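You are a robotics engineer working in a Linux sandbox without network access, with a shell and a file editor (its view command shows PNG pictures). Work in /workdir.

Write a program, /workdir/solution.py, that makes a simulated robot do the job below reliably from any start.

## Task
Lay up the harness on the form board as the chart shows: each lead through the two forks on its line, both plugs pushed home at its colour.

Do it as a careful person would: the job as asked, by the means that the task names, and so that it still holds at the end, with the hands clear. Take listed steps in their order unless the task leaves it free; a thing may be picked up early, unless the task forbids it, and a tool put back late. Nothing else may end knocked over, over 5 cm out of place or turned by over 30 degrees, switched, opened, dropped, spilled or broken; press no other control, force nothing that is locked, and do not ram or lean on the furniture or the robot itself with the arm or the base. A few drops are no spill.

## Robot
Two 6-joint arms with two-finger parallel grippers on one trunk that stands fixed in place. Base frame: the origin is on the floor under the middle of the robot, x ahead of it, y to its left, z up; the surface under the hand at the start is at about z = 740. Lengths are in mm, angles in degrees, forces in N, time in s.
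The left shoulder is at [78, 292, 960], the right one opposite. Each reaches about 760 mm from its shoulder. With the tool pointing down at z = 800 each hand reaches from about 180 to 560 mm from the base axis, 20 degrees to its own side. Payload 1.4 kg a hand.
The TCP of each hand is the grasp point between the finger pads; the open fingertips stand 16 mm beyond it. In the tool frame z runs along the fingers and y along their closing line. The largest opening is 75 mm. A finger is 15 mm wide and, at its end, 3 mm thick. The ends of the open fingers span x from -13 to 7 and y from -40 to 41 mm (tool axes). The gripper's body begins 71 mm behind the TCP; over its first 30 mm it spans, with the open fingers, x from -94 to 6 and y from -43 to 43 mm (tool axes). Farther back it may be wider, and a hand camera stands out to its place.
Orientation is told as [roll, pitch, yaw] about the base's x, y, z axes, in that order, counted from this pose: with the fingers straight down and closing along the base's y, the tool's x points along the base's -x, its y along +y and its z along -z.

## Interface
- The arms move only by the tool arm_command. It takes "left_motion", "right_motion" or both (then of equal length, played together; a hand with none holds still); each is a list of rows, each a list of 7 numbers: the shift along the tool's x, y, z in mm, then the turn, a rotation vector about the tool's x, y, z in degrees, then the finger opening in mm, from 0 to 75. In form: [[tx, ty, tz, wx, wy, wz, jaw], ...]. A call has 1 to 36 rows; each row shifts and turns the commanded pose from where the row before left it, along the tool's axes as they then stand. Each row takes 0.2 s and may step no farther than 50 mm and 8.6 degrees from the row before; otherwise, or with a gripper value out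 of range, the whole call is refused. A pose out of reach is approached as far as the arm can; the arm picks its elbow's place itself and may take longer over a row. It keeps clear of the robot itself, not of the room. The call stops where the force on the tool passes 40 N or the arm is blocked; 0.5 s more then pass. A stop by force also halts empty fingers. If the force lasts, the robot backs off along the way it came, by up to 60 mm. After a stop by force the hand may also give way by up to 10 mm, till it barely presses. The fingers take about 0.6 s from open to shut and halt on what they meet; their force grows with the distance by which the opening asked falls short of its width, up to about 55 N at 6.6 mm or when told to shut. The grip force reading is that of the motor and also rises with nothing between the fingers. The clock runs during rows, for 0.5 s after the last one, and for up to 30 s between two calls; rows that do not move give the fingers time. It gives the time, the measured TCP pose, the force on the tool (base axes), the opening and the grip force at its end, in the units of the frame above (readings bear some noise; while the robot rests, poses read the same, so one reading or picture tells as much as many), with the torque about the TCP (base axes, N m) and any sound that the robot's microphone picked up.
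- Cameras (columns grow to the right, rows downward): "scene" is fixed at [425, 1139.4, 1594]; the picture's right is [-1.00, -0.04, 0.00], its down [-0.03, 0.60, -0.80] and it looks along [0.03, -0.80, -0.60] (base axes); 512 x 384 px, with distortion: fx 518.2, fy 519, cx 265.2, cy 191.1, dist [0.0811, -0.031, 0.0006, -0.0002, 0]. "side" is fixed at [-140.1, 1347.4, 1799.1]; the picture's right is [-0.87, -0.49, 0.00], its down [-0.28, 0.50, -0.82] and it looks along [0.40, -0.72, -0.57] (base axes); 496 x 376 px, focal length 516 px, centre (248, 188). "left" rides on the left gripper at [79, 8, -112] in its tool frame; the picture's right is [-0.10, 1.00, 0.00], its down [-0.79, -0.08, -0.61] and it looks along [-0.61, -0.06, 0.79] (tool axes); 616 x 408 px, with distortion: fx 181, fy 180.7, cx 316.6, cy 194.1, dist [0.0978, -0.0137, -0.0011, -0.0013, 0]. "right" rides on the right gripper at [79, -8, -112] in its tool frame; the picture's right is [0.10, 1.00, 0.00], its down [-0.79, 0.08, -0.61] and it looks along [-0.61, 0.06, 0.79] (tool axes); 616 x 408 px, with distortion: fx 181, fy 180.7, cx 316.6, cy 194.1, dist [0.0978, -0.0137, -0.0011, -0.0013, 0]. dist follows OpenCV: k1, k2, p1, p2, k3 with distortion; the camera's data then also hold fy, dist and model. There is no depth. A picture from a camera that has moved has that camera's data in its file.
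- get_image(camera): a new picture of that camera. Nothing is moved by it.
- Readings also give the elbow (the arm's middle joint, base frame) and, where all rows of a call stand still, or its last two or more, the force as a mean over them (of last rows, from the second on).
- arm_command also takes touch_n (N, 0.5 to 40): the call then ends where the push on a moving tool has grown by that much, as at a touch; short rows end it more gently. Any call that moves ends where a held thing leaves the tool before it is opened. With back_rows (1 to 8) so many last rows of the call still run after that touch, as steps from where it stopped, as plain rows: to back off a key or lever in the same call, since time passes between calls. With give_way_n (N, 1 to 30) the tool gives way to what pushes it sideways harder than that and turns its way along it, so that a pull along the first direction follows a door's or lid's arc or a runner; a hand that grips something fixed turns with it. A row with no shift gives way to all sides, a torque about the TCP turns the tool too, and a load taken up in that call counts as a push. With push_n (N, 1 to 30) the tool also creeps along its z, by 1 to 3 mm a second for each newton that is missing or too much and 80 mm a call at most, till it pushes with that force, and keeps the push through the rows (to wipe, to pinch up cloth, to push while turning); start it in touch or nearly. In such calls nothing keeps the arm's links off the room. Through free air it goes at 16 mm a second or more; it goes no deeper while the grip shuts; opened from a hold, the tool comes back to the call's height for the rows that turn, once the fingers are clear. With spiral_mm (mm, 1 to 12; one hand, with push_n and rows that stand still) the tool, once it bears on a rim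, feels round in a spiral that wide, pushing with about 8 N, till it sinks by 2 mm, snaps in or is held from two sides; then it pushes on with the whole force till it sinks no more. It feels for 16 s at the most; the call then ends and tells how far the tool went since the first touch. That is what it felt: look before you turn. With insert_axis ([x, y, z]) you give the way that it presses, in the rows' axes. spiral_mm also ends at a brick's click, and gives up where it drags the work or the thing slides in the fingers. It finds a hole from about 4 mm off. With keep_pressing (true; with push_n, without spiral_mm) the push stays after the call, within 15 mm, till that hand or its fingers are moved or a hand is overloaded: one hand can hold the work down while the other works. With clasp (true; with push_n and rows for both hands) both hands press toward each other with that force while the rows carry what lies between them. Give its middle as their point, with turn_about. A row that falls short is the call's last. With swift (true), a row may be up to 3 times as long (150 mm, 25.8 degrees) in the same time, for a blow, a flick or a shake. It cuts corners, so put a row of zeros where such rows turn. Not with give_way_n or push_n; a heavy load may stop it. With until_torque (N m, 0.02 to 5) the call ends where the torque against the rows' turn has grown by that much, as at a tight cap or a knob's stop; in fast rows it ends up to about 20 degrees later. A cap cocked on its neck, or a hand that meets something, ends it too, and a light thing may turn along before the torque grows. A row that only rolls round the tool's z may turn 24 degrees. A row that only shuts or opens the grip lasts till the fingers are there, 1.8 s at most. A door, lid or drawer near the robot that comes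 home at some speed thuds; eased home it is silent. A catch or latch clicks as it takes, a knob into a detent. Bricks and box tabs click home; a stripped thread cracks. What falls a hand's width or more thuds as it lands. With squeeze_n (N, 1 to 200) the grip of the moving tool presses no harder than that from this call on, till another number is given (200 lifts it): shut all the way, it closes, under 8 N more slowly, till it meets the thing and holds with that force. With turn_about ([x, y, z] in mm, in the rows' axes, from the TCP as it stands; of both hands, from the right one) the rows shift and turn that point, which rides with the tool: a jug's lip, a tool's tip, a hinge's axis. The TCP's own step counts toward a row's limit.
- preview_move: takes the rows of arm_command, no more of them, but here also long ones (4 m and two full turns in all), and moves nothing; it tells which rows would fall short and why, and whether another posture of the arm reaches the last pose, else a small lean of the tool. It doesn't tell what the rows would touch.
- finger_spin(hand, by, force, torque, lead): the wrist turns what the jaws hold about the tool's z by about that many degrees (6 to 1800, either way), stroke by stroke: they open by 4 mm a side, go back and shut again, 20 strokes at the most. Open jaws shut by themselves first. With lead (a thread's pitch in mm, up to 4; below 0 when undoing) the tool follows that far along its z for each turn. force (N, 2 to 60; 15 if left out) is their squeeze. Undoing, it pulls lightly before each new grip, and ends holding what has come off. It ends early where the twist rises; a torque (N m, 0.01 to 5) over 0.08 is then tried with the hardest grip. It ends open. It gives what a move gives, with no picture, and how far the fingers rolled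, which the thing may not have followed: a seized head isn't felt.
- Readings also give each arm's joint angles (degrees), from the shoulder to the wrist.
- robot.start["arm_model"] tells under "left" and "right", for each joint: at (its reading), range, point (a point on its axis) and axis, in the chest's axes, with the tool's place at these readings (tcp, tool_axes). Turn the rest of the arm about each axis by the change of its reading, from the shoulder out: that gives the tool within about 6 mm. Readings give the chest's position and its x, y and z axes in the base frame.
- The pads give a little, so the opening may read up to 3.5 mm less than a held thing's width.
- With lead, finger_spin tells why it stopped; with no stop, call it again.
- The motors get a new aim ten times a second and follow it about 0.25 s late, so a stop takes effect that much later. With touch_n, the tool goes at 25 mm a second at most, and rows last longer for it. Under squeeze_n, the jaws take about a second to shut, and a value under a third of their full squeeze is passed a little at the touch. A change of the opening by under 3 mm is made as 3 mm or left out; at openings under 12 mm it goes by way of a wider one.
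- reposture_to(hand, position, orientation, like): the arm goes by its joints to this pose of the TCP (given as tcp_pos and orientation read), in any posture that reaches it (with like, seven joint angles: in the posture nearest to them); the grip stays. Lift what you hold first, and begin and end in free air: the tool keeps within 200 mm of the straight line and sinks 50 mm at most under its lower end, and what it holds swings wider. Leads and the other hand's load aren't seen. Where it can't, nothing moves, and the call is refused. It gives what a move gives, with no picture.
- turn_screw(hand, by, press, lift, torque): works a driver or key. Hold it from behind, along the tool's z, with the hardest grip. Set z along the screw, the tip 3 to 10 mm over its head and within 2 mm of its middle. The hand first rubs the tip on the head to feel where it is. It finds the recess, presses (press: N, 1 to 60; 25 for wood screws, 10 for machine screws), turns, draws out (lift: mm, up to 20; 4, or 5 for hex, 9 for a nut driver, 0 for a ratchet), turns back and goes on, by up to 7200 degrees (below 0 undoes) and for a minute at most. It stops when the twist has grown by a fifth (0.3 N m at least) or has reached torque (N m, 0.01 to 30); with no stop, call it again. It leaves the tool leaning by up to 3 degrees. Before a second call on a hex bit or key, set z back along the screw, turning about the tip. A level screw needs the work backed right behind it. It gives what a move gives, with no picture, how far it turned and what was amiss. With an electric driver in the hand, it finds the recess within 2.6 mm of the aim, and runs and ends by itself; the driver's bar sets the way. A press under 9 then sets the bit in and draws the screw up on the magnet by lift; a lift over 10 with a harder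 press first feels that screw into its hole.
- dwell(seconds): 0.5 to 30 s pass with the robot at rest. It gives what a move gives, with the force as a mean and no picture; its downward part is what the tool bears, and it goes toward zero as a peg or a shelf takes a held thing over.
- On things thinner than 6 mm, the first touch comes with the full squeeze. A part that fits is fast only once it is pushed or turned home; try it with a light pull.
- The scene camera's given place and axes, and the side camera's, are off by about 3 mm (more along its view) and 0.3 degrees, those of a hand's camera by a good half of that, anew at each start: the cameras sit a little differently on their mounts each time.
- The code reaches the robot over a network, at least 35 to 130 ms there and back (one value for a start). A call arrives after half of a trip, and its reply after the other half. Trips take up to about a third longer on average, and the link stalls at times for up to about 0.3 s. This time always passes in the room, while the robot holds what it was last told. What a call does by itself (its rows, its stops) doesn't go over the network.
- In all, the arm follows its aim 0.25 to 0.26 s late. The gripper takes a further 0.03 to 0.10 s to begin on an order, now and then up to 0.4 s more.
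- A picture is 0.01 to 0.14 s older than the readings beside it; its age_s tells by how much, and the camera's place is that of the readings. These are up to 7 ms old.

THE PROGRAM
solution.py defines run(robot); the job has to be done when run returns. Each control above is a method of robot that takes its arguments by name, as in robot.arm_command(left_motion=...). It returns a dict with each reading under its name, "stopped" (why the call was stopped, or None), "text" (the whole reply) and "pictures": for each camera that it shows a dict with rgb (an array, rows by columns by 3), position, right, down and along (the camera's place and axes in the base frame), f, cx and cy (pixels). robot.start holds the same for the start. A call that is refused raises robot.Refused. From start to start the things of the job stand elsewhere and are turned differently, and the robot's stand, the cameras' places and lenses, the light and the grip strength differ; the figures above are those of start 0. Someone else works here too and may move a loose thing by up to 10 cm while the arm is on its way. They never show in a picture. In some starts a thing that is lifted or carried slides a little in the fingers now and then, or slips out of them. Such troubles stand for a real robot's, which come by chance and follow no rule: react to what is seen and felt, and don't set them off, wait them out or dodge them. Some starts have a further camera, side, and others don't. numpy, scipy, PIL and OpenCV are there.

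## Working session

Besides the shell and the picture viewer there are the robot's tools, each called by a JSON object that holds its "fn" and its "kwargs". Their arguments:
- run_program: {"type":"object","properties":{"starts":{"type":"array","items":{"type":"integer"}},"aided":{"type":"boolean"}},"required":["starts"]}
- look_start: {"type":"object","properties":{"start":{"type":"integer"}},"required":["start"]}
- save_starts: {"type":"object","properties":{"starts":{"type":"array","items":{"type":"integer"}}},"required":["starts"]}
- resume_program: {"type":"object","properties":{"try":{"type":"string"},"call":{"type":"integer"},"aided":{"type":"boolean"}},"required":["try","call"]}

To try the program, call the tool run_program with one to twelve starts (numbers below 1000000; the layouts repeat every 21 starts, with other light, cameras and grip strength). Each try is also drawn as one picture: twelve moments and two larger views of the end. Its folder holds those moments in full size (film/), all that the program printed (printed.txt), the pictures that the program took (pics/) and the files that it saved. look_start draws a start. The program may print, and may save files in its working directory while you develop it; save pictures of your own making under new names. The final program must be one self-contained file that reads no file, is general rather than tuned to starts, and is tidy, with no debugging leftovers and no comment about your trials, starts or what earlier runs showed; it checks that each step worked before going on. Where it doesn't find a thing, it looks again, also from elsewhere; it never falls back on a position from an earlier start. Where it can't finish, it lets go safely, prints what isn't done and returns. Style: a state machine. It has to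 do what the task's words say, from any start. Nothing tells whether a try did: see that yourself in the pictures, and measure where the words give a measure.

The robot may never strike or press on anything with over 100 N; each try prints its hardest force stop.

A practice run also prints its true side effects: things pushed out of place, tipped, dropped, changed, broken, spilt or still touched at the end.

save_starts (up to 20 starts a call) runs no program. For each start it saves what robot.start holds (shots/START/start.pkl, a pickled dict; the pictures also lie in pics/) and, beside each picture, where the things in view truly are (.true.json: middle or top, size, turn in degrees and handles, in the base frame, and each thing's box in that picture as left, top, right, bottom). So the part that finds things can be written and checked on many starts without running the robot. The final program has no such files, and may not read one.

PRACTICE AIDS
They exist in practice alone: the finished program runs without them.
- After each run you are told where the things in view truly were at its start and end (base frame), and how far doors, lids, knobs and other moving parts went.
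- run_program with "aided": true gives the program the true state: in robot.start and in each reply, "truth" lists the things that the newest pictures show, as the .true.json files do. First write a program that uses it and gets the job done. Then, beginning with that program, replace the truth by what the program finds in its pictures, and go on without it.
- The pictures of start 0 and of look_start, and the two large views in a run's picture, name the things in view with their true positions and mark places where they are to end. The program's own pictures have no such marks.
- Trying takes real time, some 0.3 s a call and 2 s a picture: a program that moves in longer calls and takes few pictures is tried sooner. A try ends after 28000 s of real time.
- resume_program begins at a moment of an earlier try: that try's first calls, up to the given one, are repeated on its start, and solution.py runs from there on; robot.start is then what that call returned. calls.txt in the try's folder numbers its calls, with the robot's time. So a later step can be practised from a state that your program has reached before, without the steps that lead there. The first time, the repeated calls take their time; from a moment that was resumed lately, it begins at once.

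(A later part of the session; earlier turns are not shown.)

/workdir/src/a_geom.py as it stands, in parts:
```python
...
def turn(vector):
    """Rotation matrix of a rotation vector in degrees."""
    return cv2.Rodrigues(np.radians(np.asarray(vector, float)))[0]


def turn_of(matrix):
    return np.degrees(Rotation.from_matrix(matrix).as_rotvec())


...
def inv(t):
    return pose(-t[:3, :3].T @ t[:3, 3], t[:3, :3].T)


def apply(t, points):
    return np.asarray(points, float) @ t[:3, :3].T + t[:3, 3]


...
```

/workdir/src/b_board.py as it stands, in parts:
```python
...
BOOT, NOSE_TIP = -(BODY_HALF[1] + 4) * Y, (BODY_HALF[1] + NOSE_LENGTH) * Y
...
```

{"fn": "run_program", "kwargs": {"starts": [3,4,6,7,8,13,17], "aided": true}}

```text
start 3: the program ran to its end; ended at 139 s after 92 calls; force stops 0; side effects: none; picture: runs/037_start3/film.png
truly, at the start (base frame, mm): red lead middle [370.0, 97.0, 743.0]; red plug middle [380.0, 342.0, 747.0], turned -2.0 degrees; red plug middle [360.0, -148.0, 747.0], turned 178.0 degrees; blue lead middle [733.0, -159.0, 743.0]; blue plug middle [768.0, 145.0, 747.0], turned -6.0 degrees; blue plug middle [688.0, -460.0, 747.0], turned 177.0 degrees; yellow lead middle [690.0, 5.0, 743.0]; yellow plug middle [666.0, 299.0, 747.0], turned 7.0 degrees; yellow plug middle [765.0, -273.0, 748.0], turned -146.0 degrees; green lead middle [389.0, -286.0, 743.0]; green plug middle [385.0, -50.0, 747.0], turned 1.0 degrees; green plug middle [392.0, -521.0, 747.0], turned -179.0 degrees
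truly, at the end (base frame, mm): red lead middle [370.0, 97.0, 743.0]; red plug middle [380.0, 342.0, 747.0], turned -2.0 degrees; red plug middle [360.0, -148.0, 747.0], turned 178.0 degrees; blue lead middle [725.0, -160.0, 743.0]; blue plug middle [757.0, 143.0, 747.0], turned 5.0 degrees; blue plug middle [688.0, -463.0, 747.0], turned -175.0 degrees; yellow lead middle [691.0, 2.0, 743.0]; yellow plug middle [666.0, 297.0, 747.0], turned 5.0 degrees; yellow plug middle [752.0, -286.0, 748.0], turned -156.0 degrees; green lead middle [389.0, -286.0, 743.0]; green plug middle [385.0, -50.0, 747.0], turned 1.0 degrees; green plug middle [392.0, -521.0, 747.0], turned -179.0 degrees
33 y 1 -40/0 6 ([765.0, -273.0], -146.0) ([744.0, -278.0, 748.0], -147.0) 
  pick -35/0 True 6.8 [ 2.4  0.1 13.8]
60 b 0 65/-10 7 ([768.0, 141.0], -2.0) ([763.0, 142.0, 747.0], -1.0) 
70 b 0 60/-10 7 ([763.0, 142.0], -1.0) ([755.0, 143.0, 747.0], 3.0) 
79 b 0 60/-10 6 ([755.0, 143.0], 3.0) ([748.0, 143.0, 747.0], 3.0) 
  pick 60/-10 True 4.3 [ 7.3 -0.6 14. ]
real 214

start 4: the program ran to its end; ended at 151 s after 98 calls; force stops 0; side effects: none; picture: runs/037_start4/film.png
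truly, at the start (base frame, mm): red lead middle [358.0, 186.0, 743.0]; red plug middle [367.0, 431.0, 747.0], turned -2.0 degrees; red plug middle [349.0, -59.0, 747.0], turned 178.0 degrees; blue lead middle [738.0, -118.0, 743.0]; blue plug middle [743.0, 185.0, 747.0], turned 8.0 degrees; blue plug middle [730.0, -423.0, 747.0], turned -178.0 degrees; yellow lead middle [731.0, 8.0, 744.0]; yellow plug middle [684.0, 299.0, 747.0], turned 8.0 degrees; yellow plug middle [763.0, -282.0, 747.0], turned 171.0 degrees; green lead middle [401.0, -250.0, 743.0]; green plug middle [397.0, -15.0, 747.0], turned 1.0 degrees; green plug middle [404.0, -485.0, 747.0], turned -179.0 degrees
truly, at the end (base frame, mm): red lead middle [358.0, 186.0, 743.0]; red plug middle [367.0, 431.0, 747.0], turned -2.0 degrees; red plug middle [349.0, -59.0, 747.0], turned 178.0 degrees; blue lead middle [704.0, -122.0, 743.0]; blue plug middle [685.0, 178.0, 747.0], turned 16.0 degrees; blue plug middle [696.0, -424.0, 747.0], turned -167.0 degrees; yellow lead middle [700.0, 6.0, 744.0]; yellow plug middle [680.0, 297.0, 747.0], turned -11.0 degrees; yellow plug middle [693.0, -284.0, 747.0], turned 165.0 degrees; green lead middle [401.0, -250.0, 743.0]; green plug middle [397.0, -15.0, 747.0], turned 1.0 degrees; green plug middle [404.0, -485.0, 747.0], turned -179.0 degrees
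33 y 1 -55/0 6 ([763.0, -282.0], 171.0) ([757.0, -285.0, 747.0], 173.0) 
42 y 1 -50/0 6 ([757.0, -285.0], 173.0) ([681.0, -277.0, 747.0], 154.0) 
  pick -25/-20 True 5.3 [ 5.9  0.3 11.4]
67 b 1 None 3 ([708.0, -410.0], -154.0) ([690.0, -417.0, 747.0], -166.0) 
  pick -25/0 True 6.8 [3.2 0.  9.9]
86 b 0 45/-10 5 ([745.0, 180.0], 5.0) ([684.0, 177.0, 747.0], 18.0) 
  pick 30/-20 True 5.0 [ 6.5 -0.1 12.6]
real 246

start 6: the program ran to its end; ended at 182 s after 120 calls; force stops 0; side effects: none; picture: runs/037_start6/film.png
truly, at the start (base frame, mm): red lead middle [355.0, 114.0, 743.0]; red plug middle [351.0, 359.0, 747.0], turned 1.0 degrees; red plug middle [359.0, -131.0, 747.0], turned -179.0 degrees; blue lead middle [703.0, -48.0, 743.0]; blue plug middle [729.0, 258.0, 747.0], turned -5.0 degrees; blue plug middle [678.0, -354.0, 747.0], turned 175.0 degrees; yellow lead middle [745.0, 137.0, 743.0]; yellow plug middle [740.0, 434.0, 747.0], turned 1.0 degrees; yellow plug middle [749.0, -160.0, 747.0], turned -179.0 degrees; green lead middle [387.0, -196.0, 743.0]; green plug middle [395.0, 39.0, 747.0], turned -2.0 degrees; green plug middle [380.0, -431.0, 747.0], turned 178.0 degrees
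truly, at the end (base frame, mm): red lead middle [355.0, 114.0, 743.0]; red plug middle [351.0, 359.0, 747.0], turned 1.0 degrees; red plug middle [359.0, -131.0, 747.0], turned -179.0 degrees; blue lead middle [681.0, -51.0, 743.0]; blue plug middle [677.0, 255.0, 747.0], turned 10.0 degrees; blue plug middle [678.0, -357.0, 747.0], turned -177.0 degrees; yellow lead middle [726.0, 137.0, 743.0]; yellow plug middle [721.0, 433.0, 747.0], turned 6.0 degrees; yellow plug middle [682.0, -154.0, 747.0], turned 161.0 degrees; green lead middle [387.0, -196.0, 743.0]; green plug middle [395.0, 39.0, 747.0], turned -2.0 degrees; green plug middle [380.0, -431.0, 747.0], turned 178.0 degrees
34 b 0 40/0 4 ([729.0, 258.0], -5.0) ([680.0, 256.0, 747.0], 14.0) 
  pick 35/0 True 6.8 [ 3.1 -0.6 13.1]
57 y 1 -55/0 6 ([749.0, -160.0], -179.0) ([738.0, -161.0, 747.0], 177.0) 
65 y 1 -45/-10 5 ([738.0, -161.0], 177.0) ([683.0, -154.0, 747.0], 160.0) 
  pick -30/-20 True 4.9 [ 7.8  0.2 11.7]
86 y 0 40/0 7 ([740.0, 432.0], 1.0) ([732.0, 432.0, 747.0], 5.0) lost
99 y 0 40/0 7 ([732.0, 432.0], 5.0) ([722.0, 431.0, 747.0], 9.0) 
107 y 0 40/0 7 ([722.0, 431.0], 9.0) ([705.0, 428.0, 747.0], 14.0) 
  pick 40/0 False 16.0 [ 4.1 -2.3 16.1]
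real 269

start 7: the program ran to its end; ended at 174 s after 123 calls; force stops 0; side effects: none; picture: runs/037_start7/film.png
truly, at the start (base frame, mm): red lead middle [383.0, 303.0, 743.0]; red plug middle [414.0, 546.0, 747.0], turned -7.0 degrees; red plug middle [352.0, 60.0, 747.0], turned 173.0 degrees; blue lead middle [747.0, -28.0, 743.0]; blue plug middle [714.0, 277.0, 747.0], turned 3.0 degrees; blue plug middle [769.0, -333.0, 747.0], turned -175.0 degrees; yellow lead middle [726.0, 192.0, 744.0]; yellow plug middle [769.0, 482.0, 747.0], turned 0.0 degrees; yellow plug middle [696.0, -94.0, 747.0], turned -165.0 degrees; green lead middle [377.0, -171.0, 743.0]; green plug middle [392.0, 64.0, 747.0], turned -4.0 degrees; green plug middle [362.0, -405.0, 747.0], turned 176.0 degrees
truly, at the end (base frame, mm): red lead middle [383.0, 303.0, 743.0]; red plug middle [414.0, 546.0, 747.0], turned -7.0 degrees; red plug middle [352.0, 60.0, 747.0], turned 173.0 degrees; blue lead middle [733.0, -27.0, 743.0]; blue plug middle [714.0, 277.0, 747.0], turned 5.0 degrees; blue plug middle [676.0, -321.0, 747.0], turned 154.0 degrees; yellow lead middle [727.0, 188.0, 744.0]; yellow plug middle [784.0, 480.0, 747.0], turned -10.0 degrees; yellow plug middle [675.0, -104.0, 747.0], turned 174.0 degrees; green lead middle [377.0, -171.0, 743.0]; green plug middle [392.0, 64.0, 747.0], turned -4.0 degrees; green plug middle [362.0, -405.0, 747.0], turned 176.0 degrees
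40 y 1 40/-10 2 ([696.0, -94.0], -165.0) ([674.0, -100.0, 747.0], 179.0) 
y 1 no rake [674.2 -97.7 749.8] -40/0
  pick -40/0 True 6.0 [ 5.8  0.5 12.1]
61 y 0 None 7 ([770.0, 480.0], -2.0) ([766.0, 480.0, 747.0], -1.0) 
70 y 0 50/0 7 ([766.0, 480.0], -1.0) ([757.0, 480.0, 747.0], 3.0) 
79 y 0 50/0 7 ([757.0, 480.0], 3.0) ([747.0, 480.0, 747.0], 7.0) 
  pick 50/0 False 16.0 [ 1.5  2.3 10.7]
108 b 1 None 7 ([769.0, -333.0], -175.0) ([676.0, -320.0, 747.0], 151.0) 
  pick -30/-10 True 6.0 [ 5.4  0.2 11.2]
real 266

start 8: the program ran to its end; ended at 87 s after 67 calls; force stops 0; side effects: none; picture: runs/037_start8/film.png
truly, at the start (base frame, mm): red lead middle [362.0, 79.0, 743.0]; red plug middle [354.0, 324.0, 747.0], turned 2.0 degrees; red plug middle [370.0, -166.0, 747.0], turned -178.0 degrees; blue lead middle [659.0, -195.0, 743.0]; blue plug middle [668.0, 112.0, 747.0], turned -2.0 degrees; blue plug middle [649.0, -502.0, 747.0], turned 178.0 degrees; yellow lead middle [744.0, 15.0, 743.0]; yellow plug middle [793.0, 308.0, 747.0], turned -9.0 degrees; yellow plug middle [696.0, -279.0, 747.0], turned 171.0 degrees; green lead middle [391.0, -138.0, 743.0]; green plug middle [389.0, 98.0, 747.0], turned 1.0 degrees; green plug middle [394.0, -373.0, 747.0], turned -179.0 degrees
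truly, at the end (base frame, mm): red lead middle [362.0, 79.0, 743.0]; red plug middle [354.0, 324.0, 747.0], turned 2.0 degrees; red plug middle [370.0, -166.0, 747.0], turned -178.0 degrees; blue lead middle [659.0, -195.0, 743.0]; blue plug middle [668.0, 112.0, 747.0], turned -2.0 degrees; blue plug middle [649.0, -502.0, 747.0], turned 178.0 degrees; yellow lead middle [743.0, 15.0, 743.0]; yellow plug middle [780.0, 309.0, 747.0], turned -3.0 degrees; yellow plug middle [696.0, -279.0, 747.0], turned 171.0 degrees; green lead middle [391.0, -138.0, 743.0]; green plug middle [389.0, 98.0, 747.0], turned 1.0 degrees; green plug middle [394.0, -373.0, 747.0], turned -179.0 degrees
b 0 no rake [669.1 116.5 747.5] 40/0
40 y 0 55/0 7 ([793.0, 308.0], -9.0) ([788.0, 308.0, 747.0], -7.0) lost
53 y 0 55/0 7 ([788.0, 308.0], -7.0) ([784.0, 309.0, 747.0], -5.0) lost
66 y 0 50/0 7 ([784.0, 309.0], -5.0) ([780.0, 309.0, 747.0], -3.0) lost
real 137

start 13: the program ran to its end; ended at 172 s after 115 calls; force stops 0; side effects: none; picture: runs/037_start13/film.png
truly, at the start (base frame, mm): red lead middle [384.0, 209.0, 743.0]; red plug middle [402.0, 454.0, 747.0], turned -4.0 degrees; red plug middle [365.0, -35.0, 747.0], turned 176.0 degrees; blue lead middle [745.0, -48.0, 743.0]; blue plug middle [758.0, 259.0, 747.0], turned -2.0 degrees; blue plug middle [732.0, -355.0, 747.0], turned 178.0 degrees; yellow lead middle [671.0, 187.0, 743.0]; yellow plug middle [618.0, 479.0, 747.0], turned 10.0 degrees; yellow plug middle [724.0, -106.0, 747.0], turned -170.0 degrees; green lead middle [404.0, -180.0, 743.0]; green plug middle [398.0, 55.0, 747.0], turned 2.0 degrees; green plug middle [411.0, -415.0, 747.0], turned -178.0 degrees
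truly, at the end (base frame, mm): red lead middle [384.0, 209.0, 743.0]; red plug middle [402.0, 454.0, 747.0], turned -4.0 degrees; red plug middle [365.0, -35.0, 747.0], turned 176.0 degrees; blue lead middle [724.0, -49.0, 743.0]; blue plug middle [690.0, 253.0, 747.0], turned 14.0 degrees; blue plug middle [694.0, -353.0, 747.0], turned 167.0 degrees; yellow lead middle [662.0, 183.0, 743.0]; yellow plug middle [618.0, 477.0, 747.0], turned 10.0 degrees; yellow plug middle [670.0, -112.0, 747.0], turned 173.0 degrees; green lead middle [404.0, -180.0, 743.0]; green plug middle [398.0, 55.0, 747.0], turned 2.0 degrees; green plug middle [411.0, -415.0, 747.0], turned -178.0 degrees
33 b 1 -45/0 4 ([732.0, -355.0], 178.0) ([717.0, -354.0, 747.0], 171.0) 
41 b 1 -45/0 3 ([717.0, -354.0], 171.0) ([701.0, -352.0, 747.0], 167.0) 
49 b 1 -40/0 2 ([701.0, -352.0], 167.0) ([694.0, -350.0, 747.0], 164.0) 
  pick -40/0 True 7.2 [ 3.2 -0.   9.9]
67 b 0 50/0 6 ([757.0, 255.0], -2.0) ([732.0, 255.0, 747.0], 6.0) 
75 b 0 45/0 4 ([732.0, 255.0], 6.0) ([696.0, 252.0, 747.0], 15.0) 
83 b 0 40/0 2 ([696.0, 252.0], 15.0) ([689.0, 250.0, 747.0], 16.0) 
  pick 40/0 True 7.2 [ 2.4 -0.5 12.6]
105 y 1 -45/-20 4 ([724.0, -106.0], -170.0) ([703.0, -111.0, 747.0], -175.0) 
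113 y 1 -40/-20 3 ([703.0, -111.0], -175.0) ([670.0, -112.0, 747.0], 173.0) 
y 1 no rake [ 671.  -109.4  749.7] None
real 262

start 17: the program ran to its end; ended at 151 s after 99 calls; force stops 0; side effects: none; picture: runs/037_start17/film.png
truly, at the start (base frame, mm): red lead middle [353.0, 167.0, 743.0]; red plug middle [357.0, 412.0, 747.0], turned -1.0 degrees; red plug middle [349.0, -78.0, 747.0], turned 179.0 degrees; blue lead middle [757.0, -38.0, 743.0]; blue plug middle [795.0, 267.0, 747.0], turned -7.0 degrees; blue plug middle [719.0, -343.0, 747.0], turned 173.0 degrees; yellow lead middle [705.0, 202.0, 743.0]; yellow plug middle [696.0, 499.0, 747.0], turned 2.0 degrees; yellow plug middle [714.0, -95.0, 747.0], turned -178.0 degrees; green lead middle [391.0, -127.0, 743.0]; green plug middle [386.0, 109.0, 747.0], turned 1.0 degrees; green plug middle [396.0, -362.0, 747.0], turned -179.0 degrees
truly, at the end (base frame, mm): red lead middle [353.0, 167.0, 743.0]; red plug middle [357.0, 412.0, 747.0], turned -1.0 degrees; red plug middle [349.0, -78.0, 747.0], turned 179.0 degrees; blue lead middle [731.0, -39.0, 743.0]; blue plug middle [689.0, 258.0, 747.0], turned 23.0 degrees; blue plug middle [682.0, -338.0, 747.0], turned 162.0 degrees; yellow lead middle [684.0, 199.0, 743.0]; yellow plug middle [696.0, 495.0, 747.0], turned -6.0 degrees; yellow plug middle [686.0, -98.0, 747.0], turned 178.0 degrees; green lead middle [391.0, -127.0, 743.0]; green plug middle [386.0, 109.0, 747.0], turned 1.0 degrees; green plug middle [396.0, -362.0, 747.0], turned -179.0 degrees
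33 b 1 -40/0 7 ([719.0, -343.0], 173.0) ([679.0, -337.0, 747.0], 163.0) 
  pick -35/0 True 5.1 [ 7.8  0.2 11.3]
56 b 0 55/0 7 ([795.0, 265.0], -7.0) ([744.0, 266.0, 747.0], 10.0) 
64 b 0 50/0 5 ([744.0, 266.0], 10.0) ([688.0, 257.0, 747.0], 22.0) 
  pick 35/-10 True 4.2 [ 9.1 -0.8 14.1]
88 y 1 -45/-10 3 ([715.0, -95.0], -178.0) ([682.0, -96.0, 747.0], 172.0) 
y 1 no rake [685.3 -98.2 749.7] -40/-10
  pick -40/-10 True 4.9 [ 5.6  0.4 16.4]
real 224
```

```bash
cd /workdir; cat > dev/pk2.py <<'E'
exec(open('/workdir/dev/lib.py').read())
import re
for r in sys.argv[1:]:
  for d in sorted(glob.glob(f'/workdir/runs/{r}_*')):
    try: E=pickle.load(open(d+'/ev.pkl','rb')); L=pickle.load(open(d+'/log.pkl','rb'))
    except Exception: continue
    last=None
    for n,tag,col,idx,cam,tool,p,s,t,board in E:
        if tag=='sight': last=(n,tool,p,t,board)
        if tag=='shut' and last and t and last[3]:
            H=inv(tool)@p; R=turn_of(H[:3,:3]@np.array([[0,1,0],[1,0,0],[0,0,-1.]]))
            if abs(R[0])<28: continue
            side='left' if idx==0 else 'right'
            w=[l[2][side+'_gripper_width'] for l in L[:n] if l[0]=='arm_command'][-1]
            t0=last[3]; A=turn(t0['yaw']*Z); out=np.sign(A[0,0])
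            mv=(np.array(t['centre'])-t0['centre'])@A
            off=board[:3,3]-[530,50*round(board[1,3]/50),752]
            e=(apply(last[2],[0,2,0])-off-t0['centre'])@A; e2=(apply(p,[0,2,0])-off-t['centre'])@A
            print(d[14:].ljust(12),n,col[0],idx,f"roll {R[0]:4.0f} tilt {R[1]:3.0f} yaw {(t0['yaw']+90)%180-90:3.0f} w {w:4.1f} boot",np.round(apply(H,BOOT)),'moved',np.round(mv*(out,1,1)),f"{(t['yaw']-t0['yaw']+180)%360-180:3.0f}",'err',np.round(e*(out,1,1)),np.round(e2*(out,1,1)))
E
python3 dev/pk2.py 037 030 026
```

```text
037_start13  56 b 1 roll  -43 tilt   1 yaw -16 w  7.2 boot [ 3. -0. 10.] moved [4. 3. 1.]  -1 err [1. 0. 3.] [1. 2. 4.]
037_start13  90 b 0 roll   38 tilt   0 yaw  16 w  7.2 boot [ 2. -0. 13.] moved [3. 1. 1.]   2 err [1. 1. 0.] [ 2.  1. -1.]
037_start17  44 b 1 roll  -38 tilt   3 yaw -17 w  5.1 boot [ 8.  0. 11.] moved [3. 0. 1.]   0 err [ 2. -1.  3.] [2. 1. 3.]
037_start17  73 b 0 roll   33 tilt  12 yaw  22 w  4.2 boot [ 9. -1. 14.] moved [1. 1. 1.]   0 err [ 0. -0. -1.] [ 1.  1. -1.]
037_start17  95 y 1 roll  -44 tilt  10 yaw  -8 w  4.9 boot [ 6.  0. 16.] moved [ 6. -1.  1.]   2 err [-0.  1.  2.] [ 2. -2. -0.]
037_start3   42 y 1 roll  -37 tilt  -1 yaw  33 w  6.8 boot [ 2.  0. 14.] moved [ 2. 11.  0.]  -5 err [1. 2. 4.] [ 3.  0. -1.]
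037_start3   89 b 0 roll   60 tilt   9 yaw   3 w  4.3 boot [ 7. -1. 14.] moved [ 8. -0.  0.]   3 err [ 2. -2. -3.] [ 7. -2. -2.]
037_start4   75 b 1 roll  -28 tilt   1 yaw  14 w  6.8 boot [ 3.  0. 10.] moved [4. 7. 1.]   0 err [ 0. -0.  2.] [0. 1. 1.]
037_start4   95 b 0 roll   31 tilt  20 yaw  18 w  5.0 boot [ 7. -0. 13.] moved [0. 1. 2.]  -3 err [0. 1. 0.] [ 2. -1. -1.]
037_start6   42 b 0 roll   31 tilt   1 yaw  14 w  6.8 boot [ 3. -1. 13.] moved [0. 0. 0.]   0 err [-1.  2.  3.] [-0.  1.  1.]
037_start6   75 y 1 roll  -30 tilt  21 yaw -20 w  4.9 boot [ 8.  0. 12.] moved [-1.  0.  1.]   2 err [-0.  1.  2.] [ 0. -0.  0.]
037_start6   117 y 0 roll   38 tilt  -3 yaw  14 w  0.0 boot [ 4. -2. 16.] moved [16.  1.  0.]  -7 err [-2.  2.  4.] [-1.  6.  5.]
037_start7   48 y 1 roll  -37 tilt   2 yaw  -1 w  6.0 boot [ 6.  0. 12.] moved [2. 4. 1.]  -1 err [-1.  2.  3.] [-1.  1.  1.]
037_start7   90 y 0 roll   51 tilt  -1 yaw   7 w  0.0 boot [ 2.  2. 11.] moved [37. -5.  0.] -17 err [0. 0. 2.] [-28.  14.   1.]
037_start7   119 b 1 roll  -33 tilt  11 yaw -29 w  6.0 boot [ 5.  0. 11.] moved [0. 1. 1.]   2 err [-1.  1.  3.] [0. 1. 2.]
030_start11  204 b 1 roll  -42 tilt   3 yaw  -5 w  7.0 boot [ 4. -0. 11.] moved [5. 2. 0.]  -2 err [-1.  0.  2.] [-0.  2.  4.]
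030_start11  213 b 0 roll   53 tilt   5 yaw  11 w  2.8 boot [10.  0. 13.] moved [13. -2.  1.]  -2 err [ 1. -5. -2.] [ 2. -2.  1.]
030_start11  227 b 0 roll   59 tilt   0 yaw   2 w  5.0 boot [ 7. -0. 12.] moved [ 7. -1.  1.]   2 err [ 1. -5. -0.] [ 5. -4.  1.]
030_start11  317 y 1 roll  -35 tilt   2 yaw   2 w  6.4 boot [ 4.  0. 10.] moved [3. 1. 1.]   0 err [-1.  1.  2.] [-1.  1.  2.]
030_start3   204 y 1 roll  -43 tilt   1 yaw  34 w  7.0 boot [ 4. -0. 12.] moved [ 4. 14.  0.]  -3 err [1. 1. 4.] [3. 1. 3.]
030_start3   306 b 1 roll  -35 tilt   2 yaw  -2 w  7.0 boot [ 3.  0. 11.] moved [5. 8. 1.]  -1 err [ 3. -0.  2.] [2. 1. 2.]
030_start3   316 b 0 roll   65 tilt   7 yaw  -3 w  6.5 boot [ 3. -0. 14.] moved [ 9. -1.  1.]  -3 err [ 4. -2. -5.] [ 8. -4. -4.]
030_start5   194 y 0 roll   38 tilt  -2 yaw  -4 w  6.9 boot [ 2. -0. 12.] moved [5. 7. 1.]   1 err [-0. -1.  2.] [ 2. -2.  0.]
030_start5   311 b 1 roll  -40 tilt   2 yaw  -4 w  6.9 boot [ 3.  0. 10.] moved [4. 3. 1.]  -1 err [-0.  1.  2.] [-1.  2.  1.]
030_start5   321 b 0 roll   72 tilt  -2 yaw  -3 w  6.9 boot [ 3. -0. 15.] moved [18. -0.  3.]  -9 err [ 1. -0. -0.] [ 3. -1.  1.]
030_start7   42 r 1 roll  -28 tilt   3 yaw  -7 w  7.0 boot [ 4.  1. 11.] moved [-2.  3.  1.]   0 err [-2.  0.  4.] [-2. -0.  2.]
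030_start7   53 r 0 roll  -34 tilt  -9 yaw  -7 w  7.0 boot [ 2. -0. 13.] moved [-2.  3.  1.]  -1 err [-1.  0. -0.] [-1.  0.  1.]
030_start7   273 y 1 roll  -34 tilt   2 yaw  15 w  6.8 boot [ 3.  0. 12.] moved [1. 4. 1.]  -5 err [-1.  1.  3.] [1. 0. 1.]
030_start7   447 b 1 roll  -48 tilt  -0 yaw   5 w  7.0 boot [ 3. -0. 12.] moved [6. 6. 1.]  -1 err [-0.  3.  2.] [0. 4. 2.]
030_start7   463 b 0 roll   38 tilt  -1 yaw   8 w  6.8 boot [ 3. -1. 13.] moved [ 7. -1.  1.]   0 err [ 2. -1.  0.] [3. 2. 1.]
026_start0   22 r 1 roll  -33 tilt   4 yaw  -8 w  7.0 boot [ 4.  0. 11.] moved [3. 7. 0.]   0 err [-0.  1.  1.] [-2.  1.  3.]
026_start0   201 b 0 roll   37 tilt  -1 yaw -12 w  7.0 boot [ 2. -1. 16.] moved [14. -0.  1.]  -3 err [2. 1. 3.] [2. 1. 2.]
026_start0   276 y 1 roll  -44 tilt   6 yaw -12 w  5.5 boot [ 4.  0. 14.] moved [1. 2. 1.]   0 err [ 1. -0.  1.] [ 5.  0. -1.]
026_start10  184 b 1 roll  -39 tilt  -0 yaw   1 w  0.0 boot [ 3.  4. 17.] moved [15.  5.  0.]   5 err [ 1. -0.  2.] [0. 4. 5.]
026_start10  194 b 1 roll  -42 tilt   2 yaw   5 w  7.0 boot [ 3. -0. 11.] moved [5. 4. 1.]  -1 err [ 2. -1.  1.] [-0.  4.  4.]
026_start10  205 b 0 roll   38 tilt  -2 yaw   1 w  7.0 boot [ 2. -1. 13.] moved [10. -1.  1.]  -2 err [ 0.  2. -1.] [1. 5. 1.]
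026_start10  300 y 1 roll  -44 tilt  -1 yaw  -2 w  6.7 boot [ 2.  0. 12.] moved [2. 1. 1.]  -2 err [ 0. -0.  2.] [ 3. -2. -1.]
026_start10  310 y 0 roll   35 tilt  -2 yaw  -2 w  6.7 boot [ 2. -1. 14.] moved [10.  0.  1.]  -1 err [-2.  1.  2.] [-0.  1. -0.]
026_start12  203 b 0 roll   33 tilt  -1 yaw  -4 w  5.4 boot [ 5. -1. 13.] moved [1. 0. 1.]   2 err [0. 0. 1.] [ 2.  1. -0.]
026_start12  290 y 1 roll  -53 tilt   6 yaw   5 w  6.8 boot [ 2.  0. 15.] moved [9. 1. 1.]   3 err [0. 1. 3.] [3. 0. 1.]
026_start12  299 y 0 roll   37 tilt  -0 yaw   5 w  7.1 boot [ 3. -0. 12.] moved [ 6. -1.  1.]  -4 err [-1. -0.  2.] [1. 2. 1.]
026_start2   20 r 1 roll  -30 tilt   4 yaw  -5 w  6.6 boot [ 4.  0. 11.] moved [-2.  3.  1.]   0 err [-2.  2.  2.] [-2.  1.  2.]
026_start2   204 b 1 roll  -43 tilt   2 yaw   8 w  7.1 boot [ 3.  0. 13.] moved [7. 6. 1.]   1 err [0. 0. 2.] [-1.  2.  4.]
026_start2   327 y 1 roll  -43 tilt  12 yaw   0 w  5.8 boot [ 5.  0. 13.] moved [6. 1. 1.]  -6 err [ 2. -0.  1.] [ 3. -1. -0.]
026_start2   338 y 0 roll   33 tilt   1 yaw   1 w  7.0 boot [ 4. -0. 11.] moved [8. 2. 1.]  -3 err [-2. -0.  2.] [-2. -0.  1.]
026_start9   254 y 1 roll  -41 tilt   0 yaw   2 w  7.0 boot [ 2.  0. 13.] moved [4. 3. 1.]  -2 err [-0.  0.  3.] [ 1. -0.  0.]
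026_start9   265 y 0 roll   37 tilt  -0 yaw   2 w  7.0 boot [ 2. -0. 13.] moved [ 9. -0.  1.]  -2 err [1. 0. 2.] [ 2. -1. -0.]
```

```bash
cd /workdir; ls; wc -l src/*; ls dev; ls runs | tail -30; cat dev/mk.sh; cat dev/main.py; cat dev/trace.py
```

```text
__pycache__
dev
pics
runs
shots
solution.py
src
start0
tmp
  131 src/a_geom.py
   56 src/b_board.py
  272 src/c_view.py
  301 src/d_arm.py
  120 src/e_plan.py
  158 src/f_find.py
  285 src/g_end.py
  331 src/h_job.py
 1654 total
an1.py
an2.py
avg.py
ba.py
ba2.py
bench.py
catch.py
chartx.py
cmd.py
common.py
cross.py
cross2.py
cross3.py
cross4.py
e10.py
e11.py
e12.py
e13.py
e14.py
e2.py
e20.py
e21.py
e22.py
e23.py
e24.py
e25.py
e26.py
e3.py
e4.py
e5.py
e6.py
e7.py
e8.py
e9.py
exp.py
fk.py
grips.py
head.py
head2.py
ims.py
ins.py
ins2.py
jl.py
jq.py
kin.py
kin0.py
lib.py
main.py
mk.sh
mont.py
mosaic.py
moved.py
ov.py
pk.py
pk2.py
plugdim.py
pov.py
pre.py
press.py
prof.py
ray.py
reach.py
refit.py
refit2.py
resid.py
sh.py
shots
show.py
stops.py
tfind.py
tr.py
trace.py
tt.py
util.py
vp.py
031_start12
031_start13
031_start14
031_start15
031_start16
031_start17
031_start18
031_start19
032_start11
033_start14
034_start11
034_start14
035_start11
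035_start14
036_start13
036_start15
036_start16
036_start17
036_start19
036_start4
036_start6
036_start7
036_start8
037_start13
037_start17
037_start3
037_start4
037_start6
037_start7
037_start8
#!/bin/bash
cd /workdir; cat src/[a-z]*.py dev/trace.py "$@" > solution.py; python3 -m py_compile solution.py


def run(robot):
    robot=Spy(robot); job=Job(robot)
    try:
        job.run()
        robot.get_image(camera='scene')
        if robot.truth:
            out=''
            for col in COLOURS:
                for i,S in enumerate(socket_poses(col)):
                    S=pose([530,50*round(job.rig.board[1,3]/50),752])@S; t=robot.plug(col,S[:3,3])
                    out+=f" {col[0]}{'AB'[i]} "+('?' if not t else f"{apply(inv(S),t['centre'])[1]-2:.0f}")
            note(out)
        say(' '.join(l.split(' ',2)[2] for l in robot.lines if ' fork ' in l))
        note('calls',robot.n,'time',round(job.rig.arms[0].time),'states',sum('STATE' in l for l in robot.lines))
    finally: robot.dump()
import pickle,time
np.set_printoptions(precision=1,suppress=True,linewidth=200)
SPY=None
VAR={}
class Spy:
    def __init__(s,robot):
        global SPY; SPY=s
        s.robot=robot; s.start=robot.start; s.Refused=robot.Refused; s.log=[]; s.truth=robot.start.get('truth'); s.n=0; s.t0=time.time(); s.ev=[]; s.lines=[]
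    def __getattr__(s,name):
        f=getattr(s.robot,name)
        def g(**kw):
            r=f(**kw); s.n+=1
            if r.get('truth'): s.truth=r['truth']
            s.log.append((name,kw,{k:v for k,v in r.items() if k!='pictures'}))
            if name!='get_image' and name!='preview_move':
                ex=[l for l in r['text'].split('\n') if l.split(':')[0] not in r and 'joints allow' not in l]
                ex+=[f'{k}: {v}' for k,v in r.items() if 'reach' in k]
                if r['stopped'] or ex or r.get('heard') not in (None,'snap'): say('   #',s.n,r['stopped'],[x[:150] for x in ex],r.get('heard'))
            return r
        return g
    def dump(s): open('trace.txt','w').write('\n'.join(s.lines)+'\n'); pickle.dump(s.log,open('log.pkl','wb')); pickle.dump(s.ev,open('ev.pkl','wb')); print('real',round(time.time()-s.t0))
    def plug(s,col,near):
        if not s.truth: return None
        T=s.truth['things'] if isinstance(s.truth,dict) else s.truth
        T=[t for t in T if t['name']==col+' plug']
        return min(T,key=lambda t:norm(np.array(t['centre'])-near)) if T else None
def tplug(t):
    R=turn(t['yaw']*Z); return pose(np.array(t['centre'])+[0,0,.5]-2*R[:,1],R)
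R0=np.array([[0,1,0],[1,0,0],[0,0,-1.]])
def rt(G): return f"{np.degrees(np.arctan2(G[0,2],-G[2,2])):.0f}/{np.degrees(np.arcsin(G[1,2])):.0f}"
def trace(tag,e,*a):
    name=e.colour[0]+'AB'[e.index] if hasattr(e,'index') else ''
    if tag=='settle': SPY.lines.append(f'{SPY.n} ~ {a[0]}'); return
    if a and isinstance(a[0],View):
        v,p,s=a[:3]; t=SPY.plug(e.colour,p[:3,3]); H=inv(v.tool)@p
        SPY.ev.append((SPY.n,tag,e.colour,e.index,v.camera,v.tool,p,s,t,e.rig.board))
        d=''
        off=e.rig.board[:3,3]-[530,50*round(e.rig.board[1,3]/50),752]; TB=pose(e.rig.board[:3,3]-off); p=TB@inv(e.rig.board)@p
        if t: d=f"err {apply(p,[0,2,0])-t['centre']} y{(np.degrees(np.arctan2(-p[0,1],p[1,1]))-t['yaw']+180)%360-180:.0f} p{180-np.degrees(np.arccos(p[2,1]))-t['tilt']:.0f}"
        if t and tag=='nose':
            ax=turn(t['yaw']*Z)@turn((t['tilt']-90)*X)@Y; d+=f" TRUE {apply(inv(TB@inv(e.rig.board)@e.socket),t['centre']+24*ax)-14*Y} p{t['tilt']-90}"
        h=f"boot {apply(H,BOOT)} {turn_of(H[:3,:3]@R0)} w {e.arm.width}" if tag in('shut','hold') else ''
        say(SPY.n,tag,name,v.counts,f'{s:.2f}',h,d,*[round(float(x),1) if isinstance(x,float) else x for x in a[3:]])
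    else: say(SPY.n,tag,name,*a)
def say(*a): SPY.lines.append(' '.join(map(str,a)))
def note(*a): say(*a); print(*a)
```

```bash
cd /workdir; cat src/a_*.py src/b_*.py
```

```text
import contextlib
import itertools

import cv2
import numpy as np
from scipy.spatial.transform import Rotation

# ---------------------------------------------------------------- poses (4 x 4, mm and degrees)

X, Y, Z = np.eye(3)
DOWN = np.diag([-1.0, 1.0, -1.0])


def turn(vector):
    """Rotation matrix of a rotation vector in degrees."""
    return cv2.Rodrigues(np.radians(np.asarray(vector, float)))[0]


def turn_of(matrix):
    return np.degrees(Rotation.from_matrix(matrix).as_rotvec())


def pose(position=(0, 0, 0), rotation=np.eye(3)):
    out = np.eye(4)
    out[:3, :3], out[:3, 3] = rotation, position
    return out


def inv(t):
    return pose(-t[:3, :3].T @ t[:3, 3], t[:3, :3].T)


def apply(t, points):
    return np.asarray(points, float) @ t[:3, :3].T + t[:3, 3]


def shifted(t, shift):
    return pose(t[:3, 3] + shift, t[:3, :3])


def nudged(t, step):
    """The pose shifted by step[:3] and turned about its own origin by step[3:], in outer axes."""
    return pose(t[:3, 3] + step[:3], turn(step[3:]) @ t[:3, :3])


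def step_between(a, b):
    """The step that nudges a to b."""
    return np.r_[b[:3, 3] - a[:3, 3], turn_of(b[:3, :3] @ a[:3, :3].T)]


def norm(v):
    return np.linalg.norm(v, axis=-1)


def unit(v):
    v = np.asarray(v, float)
    return v / np.maximum(norm(v), 1e-9)[..., None]


def ray_hits_boxes(origins, directions, boxes, reach=np.inf):
    """Whether each ray meets one of the axis-parallel boxes (n, 2, 3) within reach times its direction."""
    d = np.where(np.abs(directions) < 1e-9, 1e-9, directions)[:, None]
    o = np.broadcast_to(origins, directions.shape)[:, None]
    t0, t1 = (boxes[None, :, 0] - o) / d, (boxes[None, :, 1] - o) / d
    enter, leave = np.minimum(t0, t1).max(2), np.maximum(t0, t1).min(2)
    return ((leave > np.maximum(enter, 0)) & (enter < reach)).any(1)


# ---------------------------------------------------------------- the arms' kinematics

JOINT_RANGE = np.array([[-148, 173], [-88, 118], [2, 175], [-88, 88], [2, 178], [-118, 118]], float)
SHOULDER_OUT, UPPER_ARM, FOREARM, WRIST = 20.0, 264.0, np.array([245.0, 0, 60.0]), 74.0
HAND = np.array([-44.0, 0, -166.3])
FOREARM_LENGTH = float(norm(FOREARM))
FOREARM_ANGLE = float(np.degrees(np.arctan2(FOREARM[2], FOREARM[0])))
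FULL_STRETCH = UPPER_ARM + FOREARM_LENGTH
FINGERTIP, FINGER_EDGE, WIDEST = 16.0, 5.5, 75.0


class Chain:
    """Forward and inverse kinematics of one arm."""

    def __init__(self, base, mirror):
        self.base, self.mirror = np.asarray(base, float), mirror

    def frames(self, q):
        """Points and axes of the six joints, and the tool's pose."""
        m = self.mirror
        axes = (m * Z, Y, Y, Y, -m * X, -m * Z)
        links = (SHOULDER_OUT * X, UPPER_ARM * Z, FOREARM, -WRIST * Z, 0 * Z, HAND)
        p, r, points, directions = self.base, np.eye(3), [], []
        for axis, angle, link in zip(axes, q - np.array([0, 0, 90, 90, 90, 0]), links):
            points.append(p)
            directions.append(r @ axis)
            r = r @ turn(axis * angle)
            p = p + r @ link
        return np.array(points), np.array(directions), pose(p, r @ DOWN)

    def forward(self, q):
        return self.frames(q)[2]

    def jacobian(self, q, point=None):
        """Motion of a point on the tool (mm) and the tool's turn (degrees) for a degree of each joint."""
        points, axes, tool = self.frames(q)
        point = tool[:3, 3] if point is None else point
        return np.hstack([np.radians(np.cross(axes, point - points)), axes]).T

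    def solve(self, tool):
        """Joint angles for a pose, and how far the wrist stands from the shoulder."""
        r = tool[:3, :3] @ DOWN
        wrist = tool[:3, 3] - r @ HAND - self.base
        heading = np.degrees(np.arctan2(wrist[1], wrist[0]))
        back = turn(-heading * Z)
        m = back @ r
        pitch, side, roll = np.degrees([np.arctan2(m[0, 2], m[2, 2]), -np.arcsin(np.clip(m[1, 2], -1, 1)),
                                        np.arctan2(m[1, 0], m[1, 1])])
        w = back @ wrist + turn(pitch * Y) @ (WRIST * Z) - SHOULDER_OUT * X
        stretch = np.hypot(w[0], w[2])
        cosine = (stretch ** 2 - UPPER_ARM ** 2 - FOREARM_LENGTH ** 2) / (2 * UPPER_ARM * FOREARM_LENGTH)
        bend = np.arccos(np.clip(cosine, -1, 1))
        lead = np.arctan2(FOREARM_LENGTH * np.sin(bend), UPPER_ARM + FOREARM_LENGTH * np.cos(bend))
        q2, q3 = np.degrees(np.arctan2(w[0], w[2]) - lead), np.degrees(bend) + FOREARM_ANGLE
        return np.array([self.mirror * heading, q2, q3, pitch + 180 - q2 - q3,
                         90 - self.mirror * side, -self.mirror * roll]), stretch

    def margin(self, tool):
        """How well a pose lies in reach: the least travel that a joint, or the stretched arm, has to spare."""
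        q, stretch = self.solve(tool)
        return min((FULL_STRETCH - stretch) / 2.5, np.min(q - JOINT_RANGE[:, 0]), np.min(JOINT_RANGE[:, 1] - q))


# ---------------------------------------------------------------- the form board and the plugs
# Board frame: origin in the middle of the board's top, y along it towards the socket strip.

COLOURS = ("red", "green", "blue", "yellow")
BOARD_HALF = np.array([104.8, 329.6])
BOARD_THICKNESS = 12.0
HOUSING_HEIGHT, HOUSING_DEPTH, HOUSING_HALF_WIDTH, STRIP_HALF_WIDTH = 38.0, 34.0, 20.0, 88.0
HOLE_HEIGHT, HOLE_HALF = 20.0, (7.3, 4.7)
FORKS = np.array([[0.0, 120.0], [40.0, -20.0], [-40.0, -20.0]])
# For each line: its socket in the strip, its second fork, its single socket, and its offset in the forks.
LINES = {"red": ((22, 269.8), 1, (78, -170.2), 5.0), "blue": ((-66, 269.8), 1, (28, -280.2), 1.6),
         "yellow": ((66, 269.8), 2, (-26, -260.2), -1.7), "green": ((-22, 269.8), 2, (-78, -150.2), -5.3)}
HOUSINGS = np.array([[(-STRIP_HALF_WIDTH, 269.8, 0), (STRIP_HALF_WIDTH, 269.8 + HOUSING_DEPTH, HOUSING_HEIGHT)]]
                    + [[(x - HOUSING_HALF_WIDTH, y - HOUSING_DEPTH, 0), (x + HOUSING_HALF_WIDTH, y, HOUSING_HEIGHT)]
                       for _, _, (x, y), _ in LINES.values()])

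# Plug frame: origin in the middle of the body, y towards the nose, z through the broad face.
BODY_HALF, NOSE_LENGTH = np.array([10.0, 14.0, 7.5]), 12.0
BOOT, NOSE_TIP = -(BODY_HALF[1] + 4) * Y, (BODY_HALF[1] + NOSE_LENGTH) * Y
# The body, the nose up to its chamfer, and the boot; and the dark face of the nose's tip.
PLUG_BOXES = np.array([[-BODY_HALF, BODY_HALF], [(-7, 14, -4.5), (7, 24.5, 4.5)], [(-4.5, -28, -4.5), (4.5, -14, 4.5)]])
BODY_ROUNDING, NOSE_ROUNDING, TIP_HALF = 1.4, 0.1, (4.0, 2.5)
# From the middle of one plug's body to the other's.
LEAD_LENGTH = {"red": 486.0, "green": 466.0, "blue": 611.0, "yellow": 591.0}


def board_marks():
    """Points on the board's lines and edges: place, way along, way to the marked side, kind, colour."""
    marks = []

    def stroke(a, b, side, kind, colour, count, margin):
        a, b = np.asarray(a, float), np.asarray(b, float)
        for t in np.linspace(margin, 1 - margin, count):
            marks.append((a + (b - a) * t, unit(b - a), side, kind, colour))

    def rectangle(middle, u, v, inward, kind, colour, counts, margin=0.2):
        for a, b, count in ((u, v, counts[0]), (-u, v, counts[0]), (v, u, counts[1]), (-v, u, counts[1])):
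            stroke(middle + a - b, middle + a + b, -inward * unit(a), kind, colour, count, margin)

    rectangle(0 * Z, BOARD_HALF[0] * X, BOARD_HALF[1] * Y, 1, "rim", "white", (60, 24), 0.02)
    for colour, (a, fork, b, offset) in LINES.items():
        line = [a, (a[0], a[1] - 36), FORKS[0] + (offset, 0), FORKS[fork] + (0.9 * offset, 0), (b[0], b[1] + 36), b]
        for i, (count, margin) in enumerate(((4, 0.15), (10, 0.22), (10, 0.18), (12, 0.15), (4, 0.15))):
            stroke([*line[i], 0], [*line[i + 1], 0], X, "line", colour, count, margin)
        for (x, y), way in ((a, 1), (b, -1)):
            rectangle(np.array([x, y + 11.2 * way, HOUSING_HEIGHT + 0.3]), 13.05 * X, 9.1 * Y, 1, "label", colour, (5, 7))
            rectangle(np.array([x, y, HOLE_HEIGHT]), HOLE_HALF[0] * X, HOLE_HALF[1] * Z, -1, "hole", "grey", (3, 3))
    for fork, angle in itertools.product(FORKS, np.arange(16) * 22.5 + 11):
        out = turn(angle * Z) @ X
        marks.append((np.r_[fork, 0.8] + 16 * out, np.cross(Z, out), out, "foot", "white"))
    return [np.array(column) for column in zip(*marks)]


MARK_POINT, MARK_ALONG, MARK_SIDE, MARK_KIND, MARK_COLOUR = board_marks()
```

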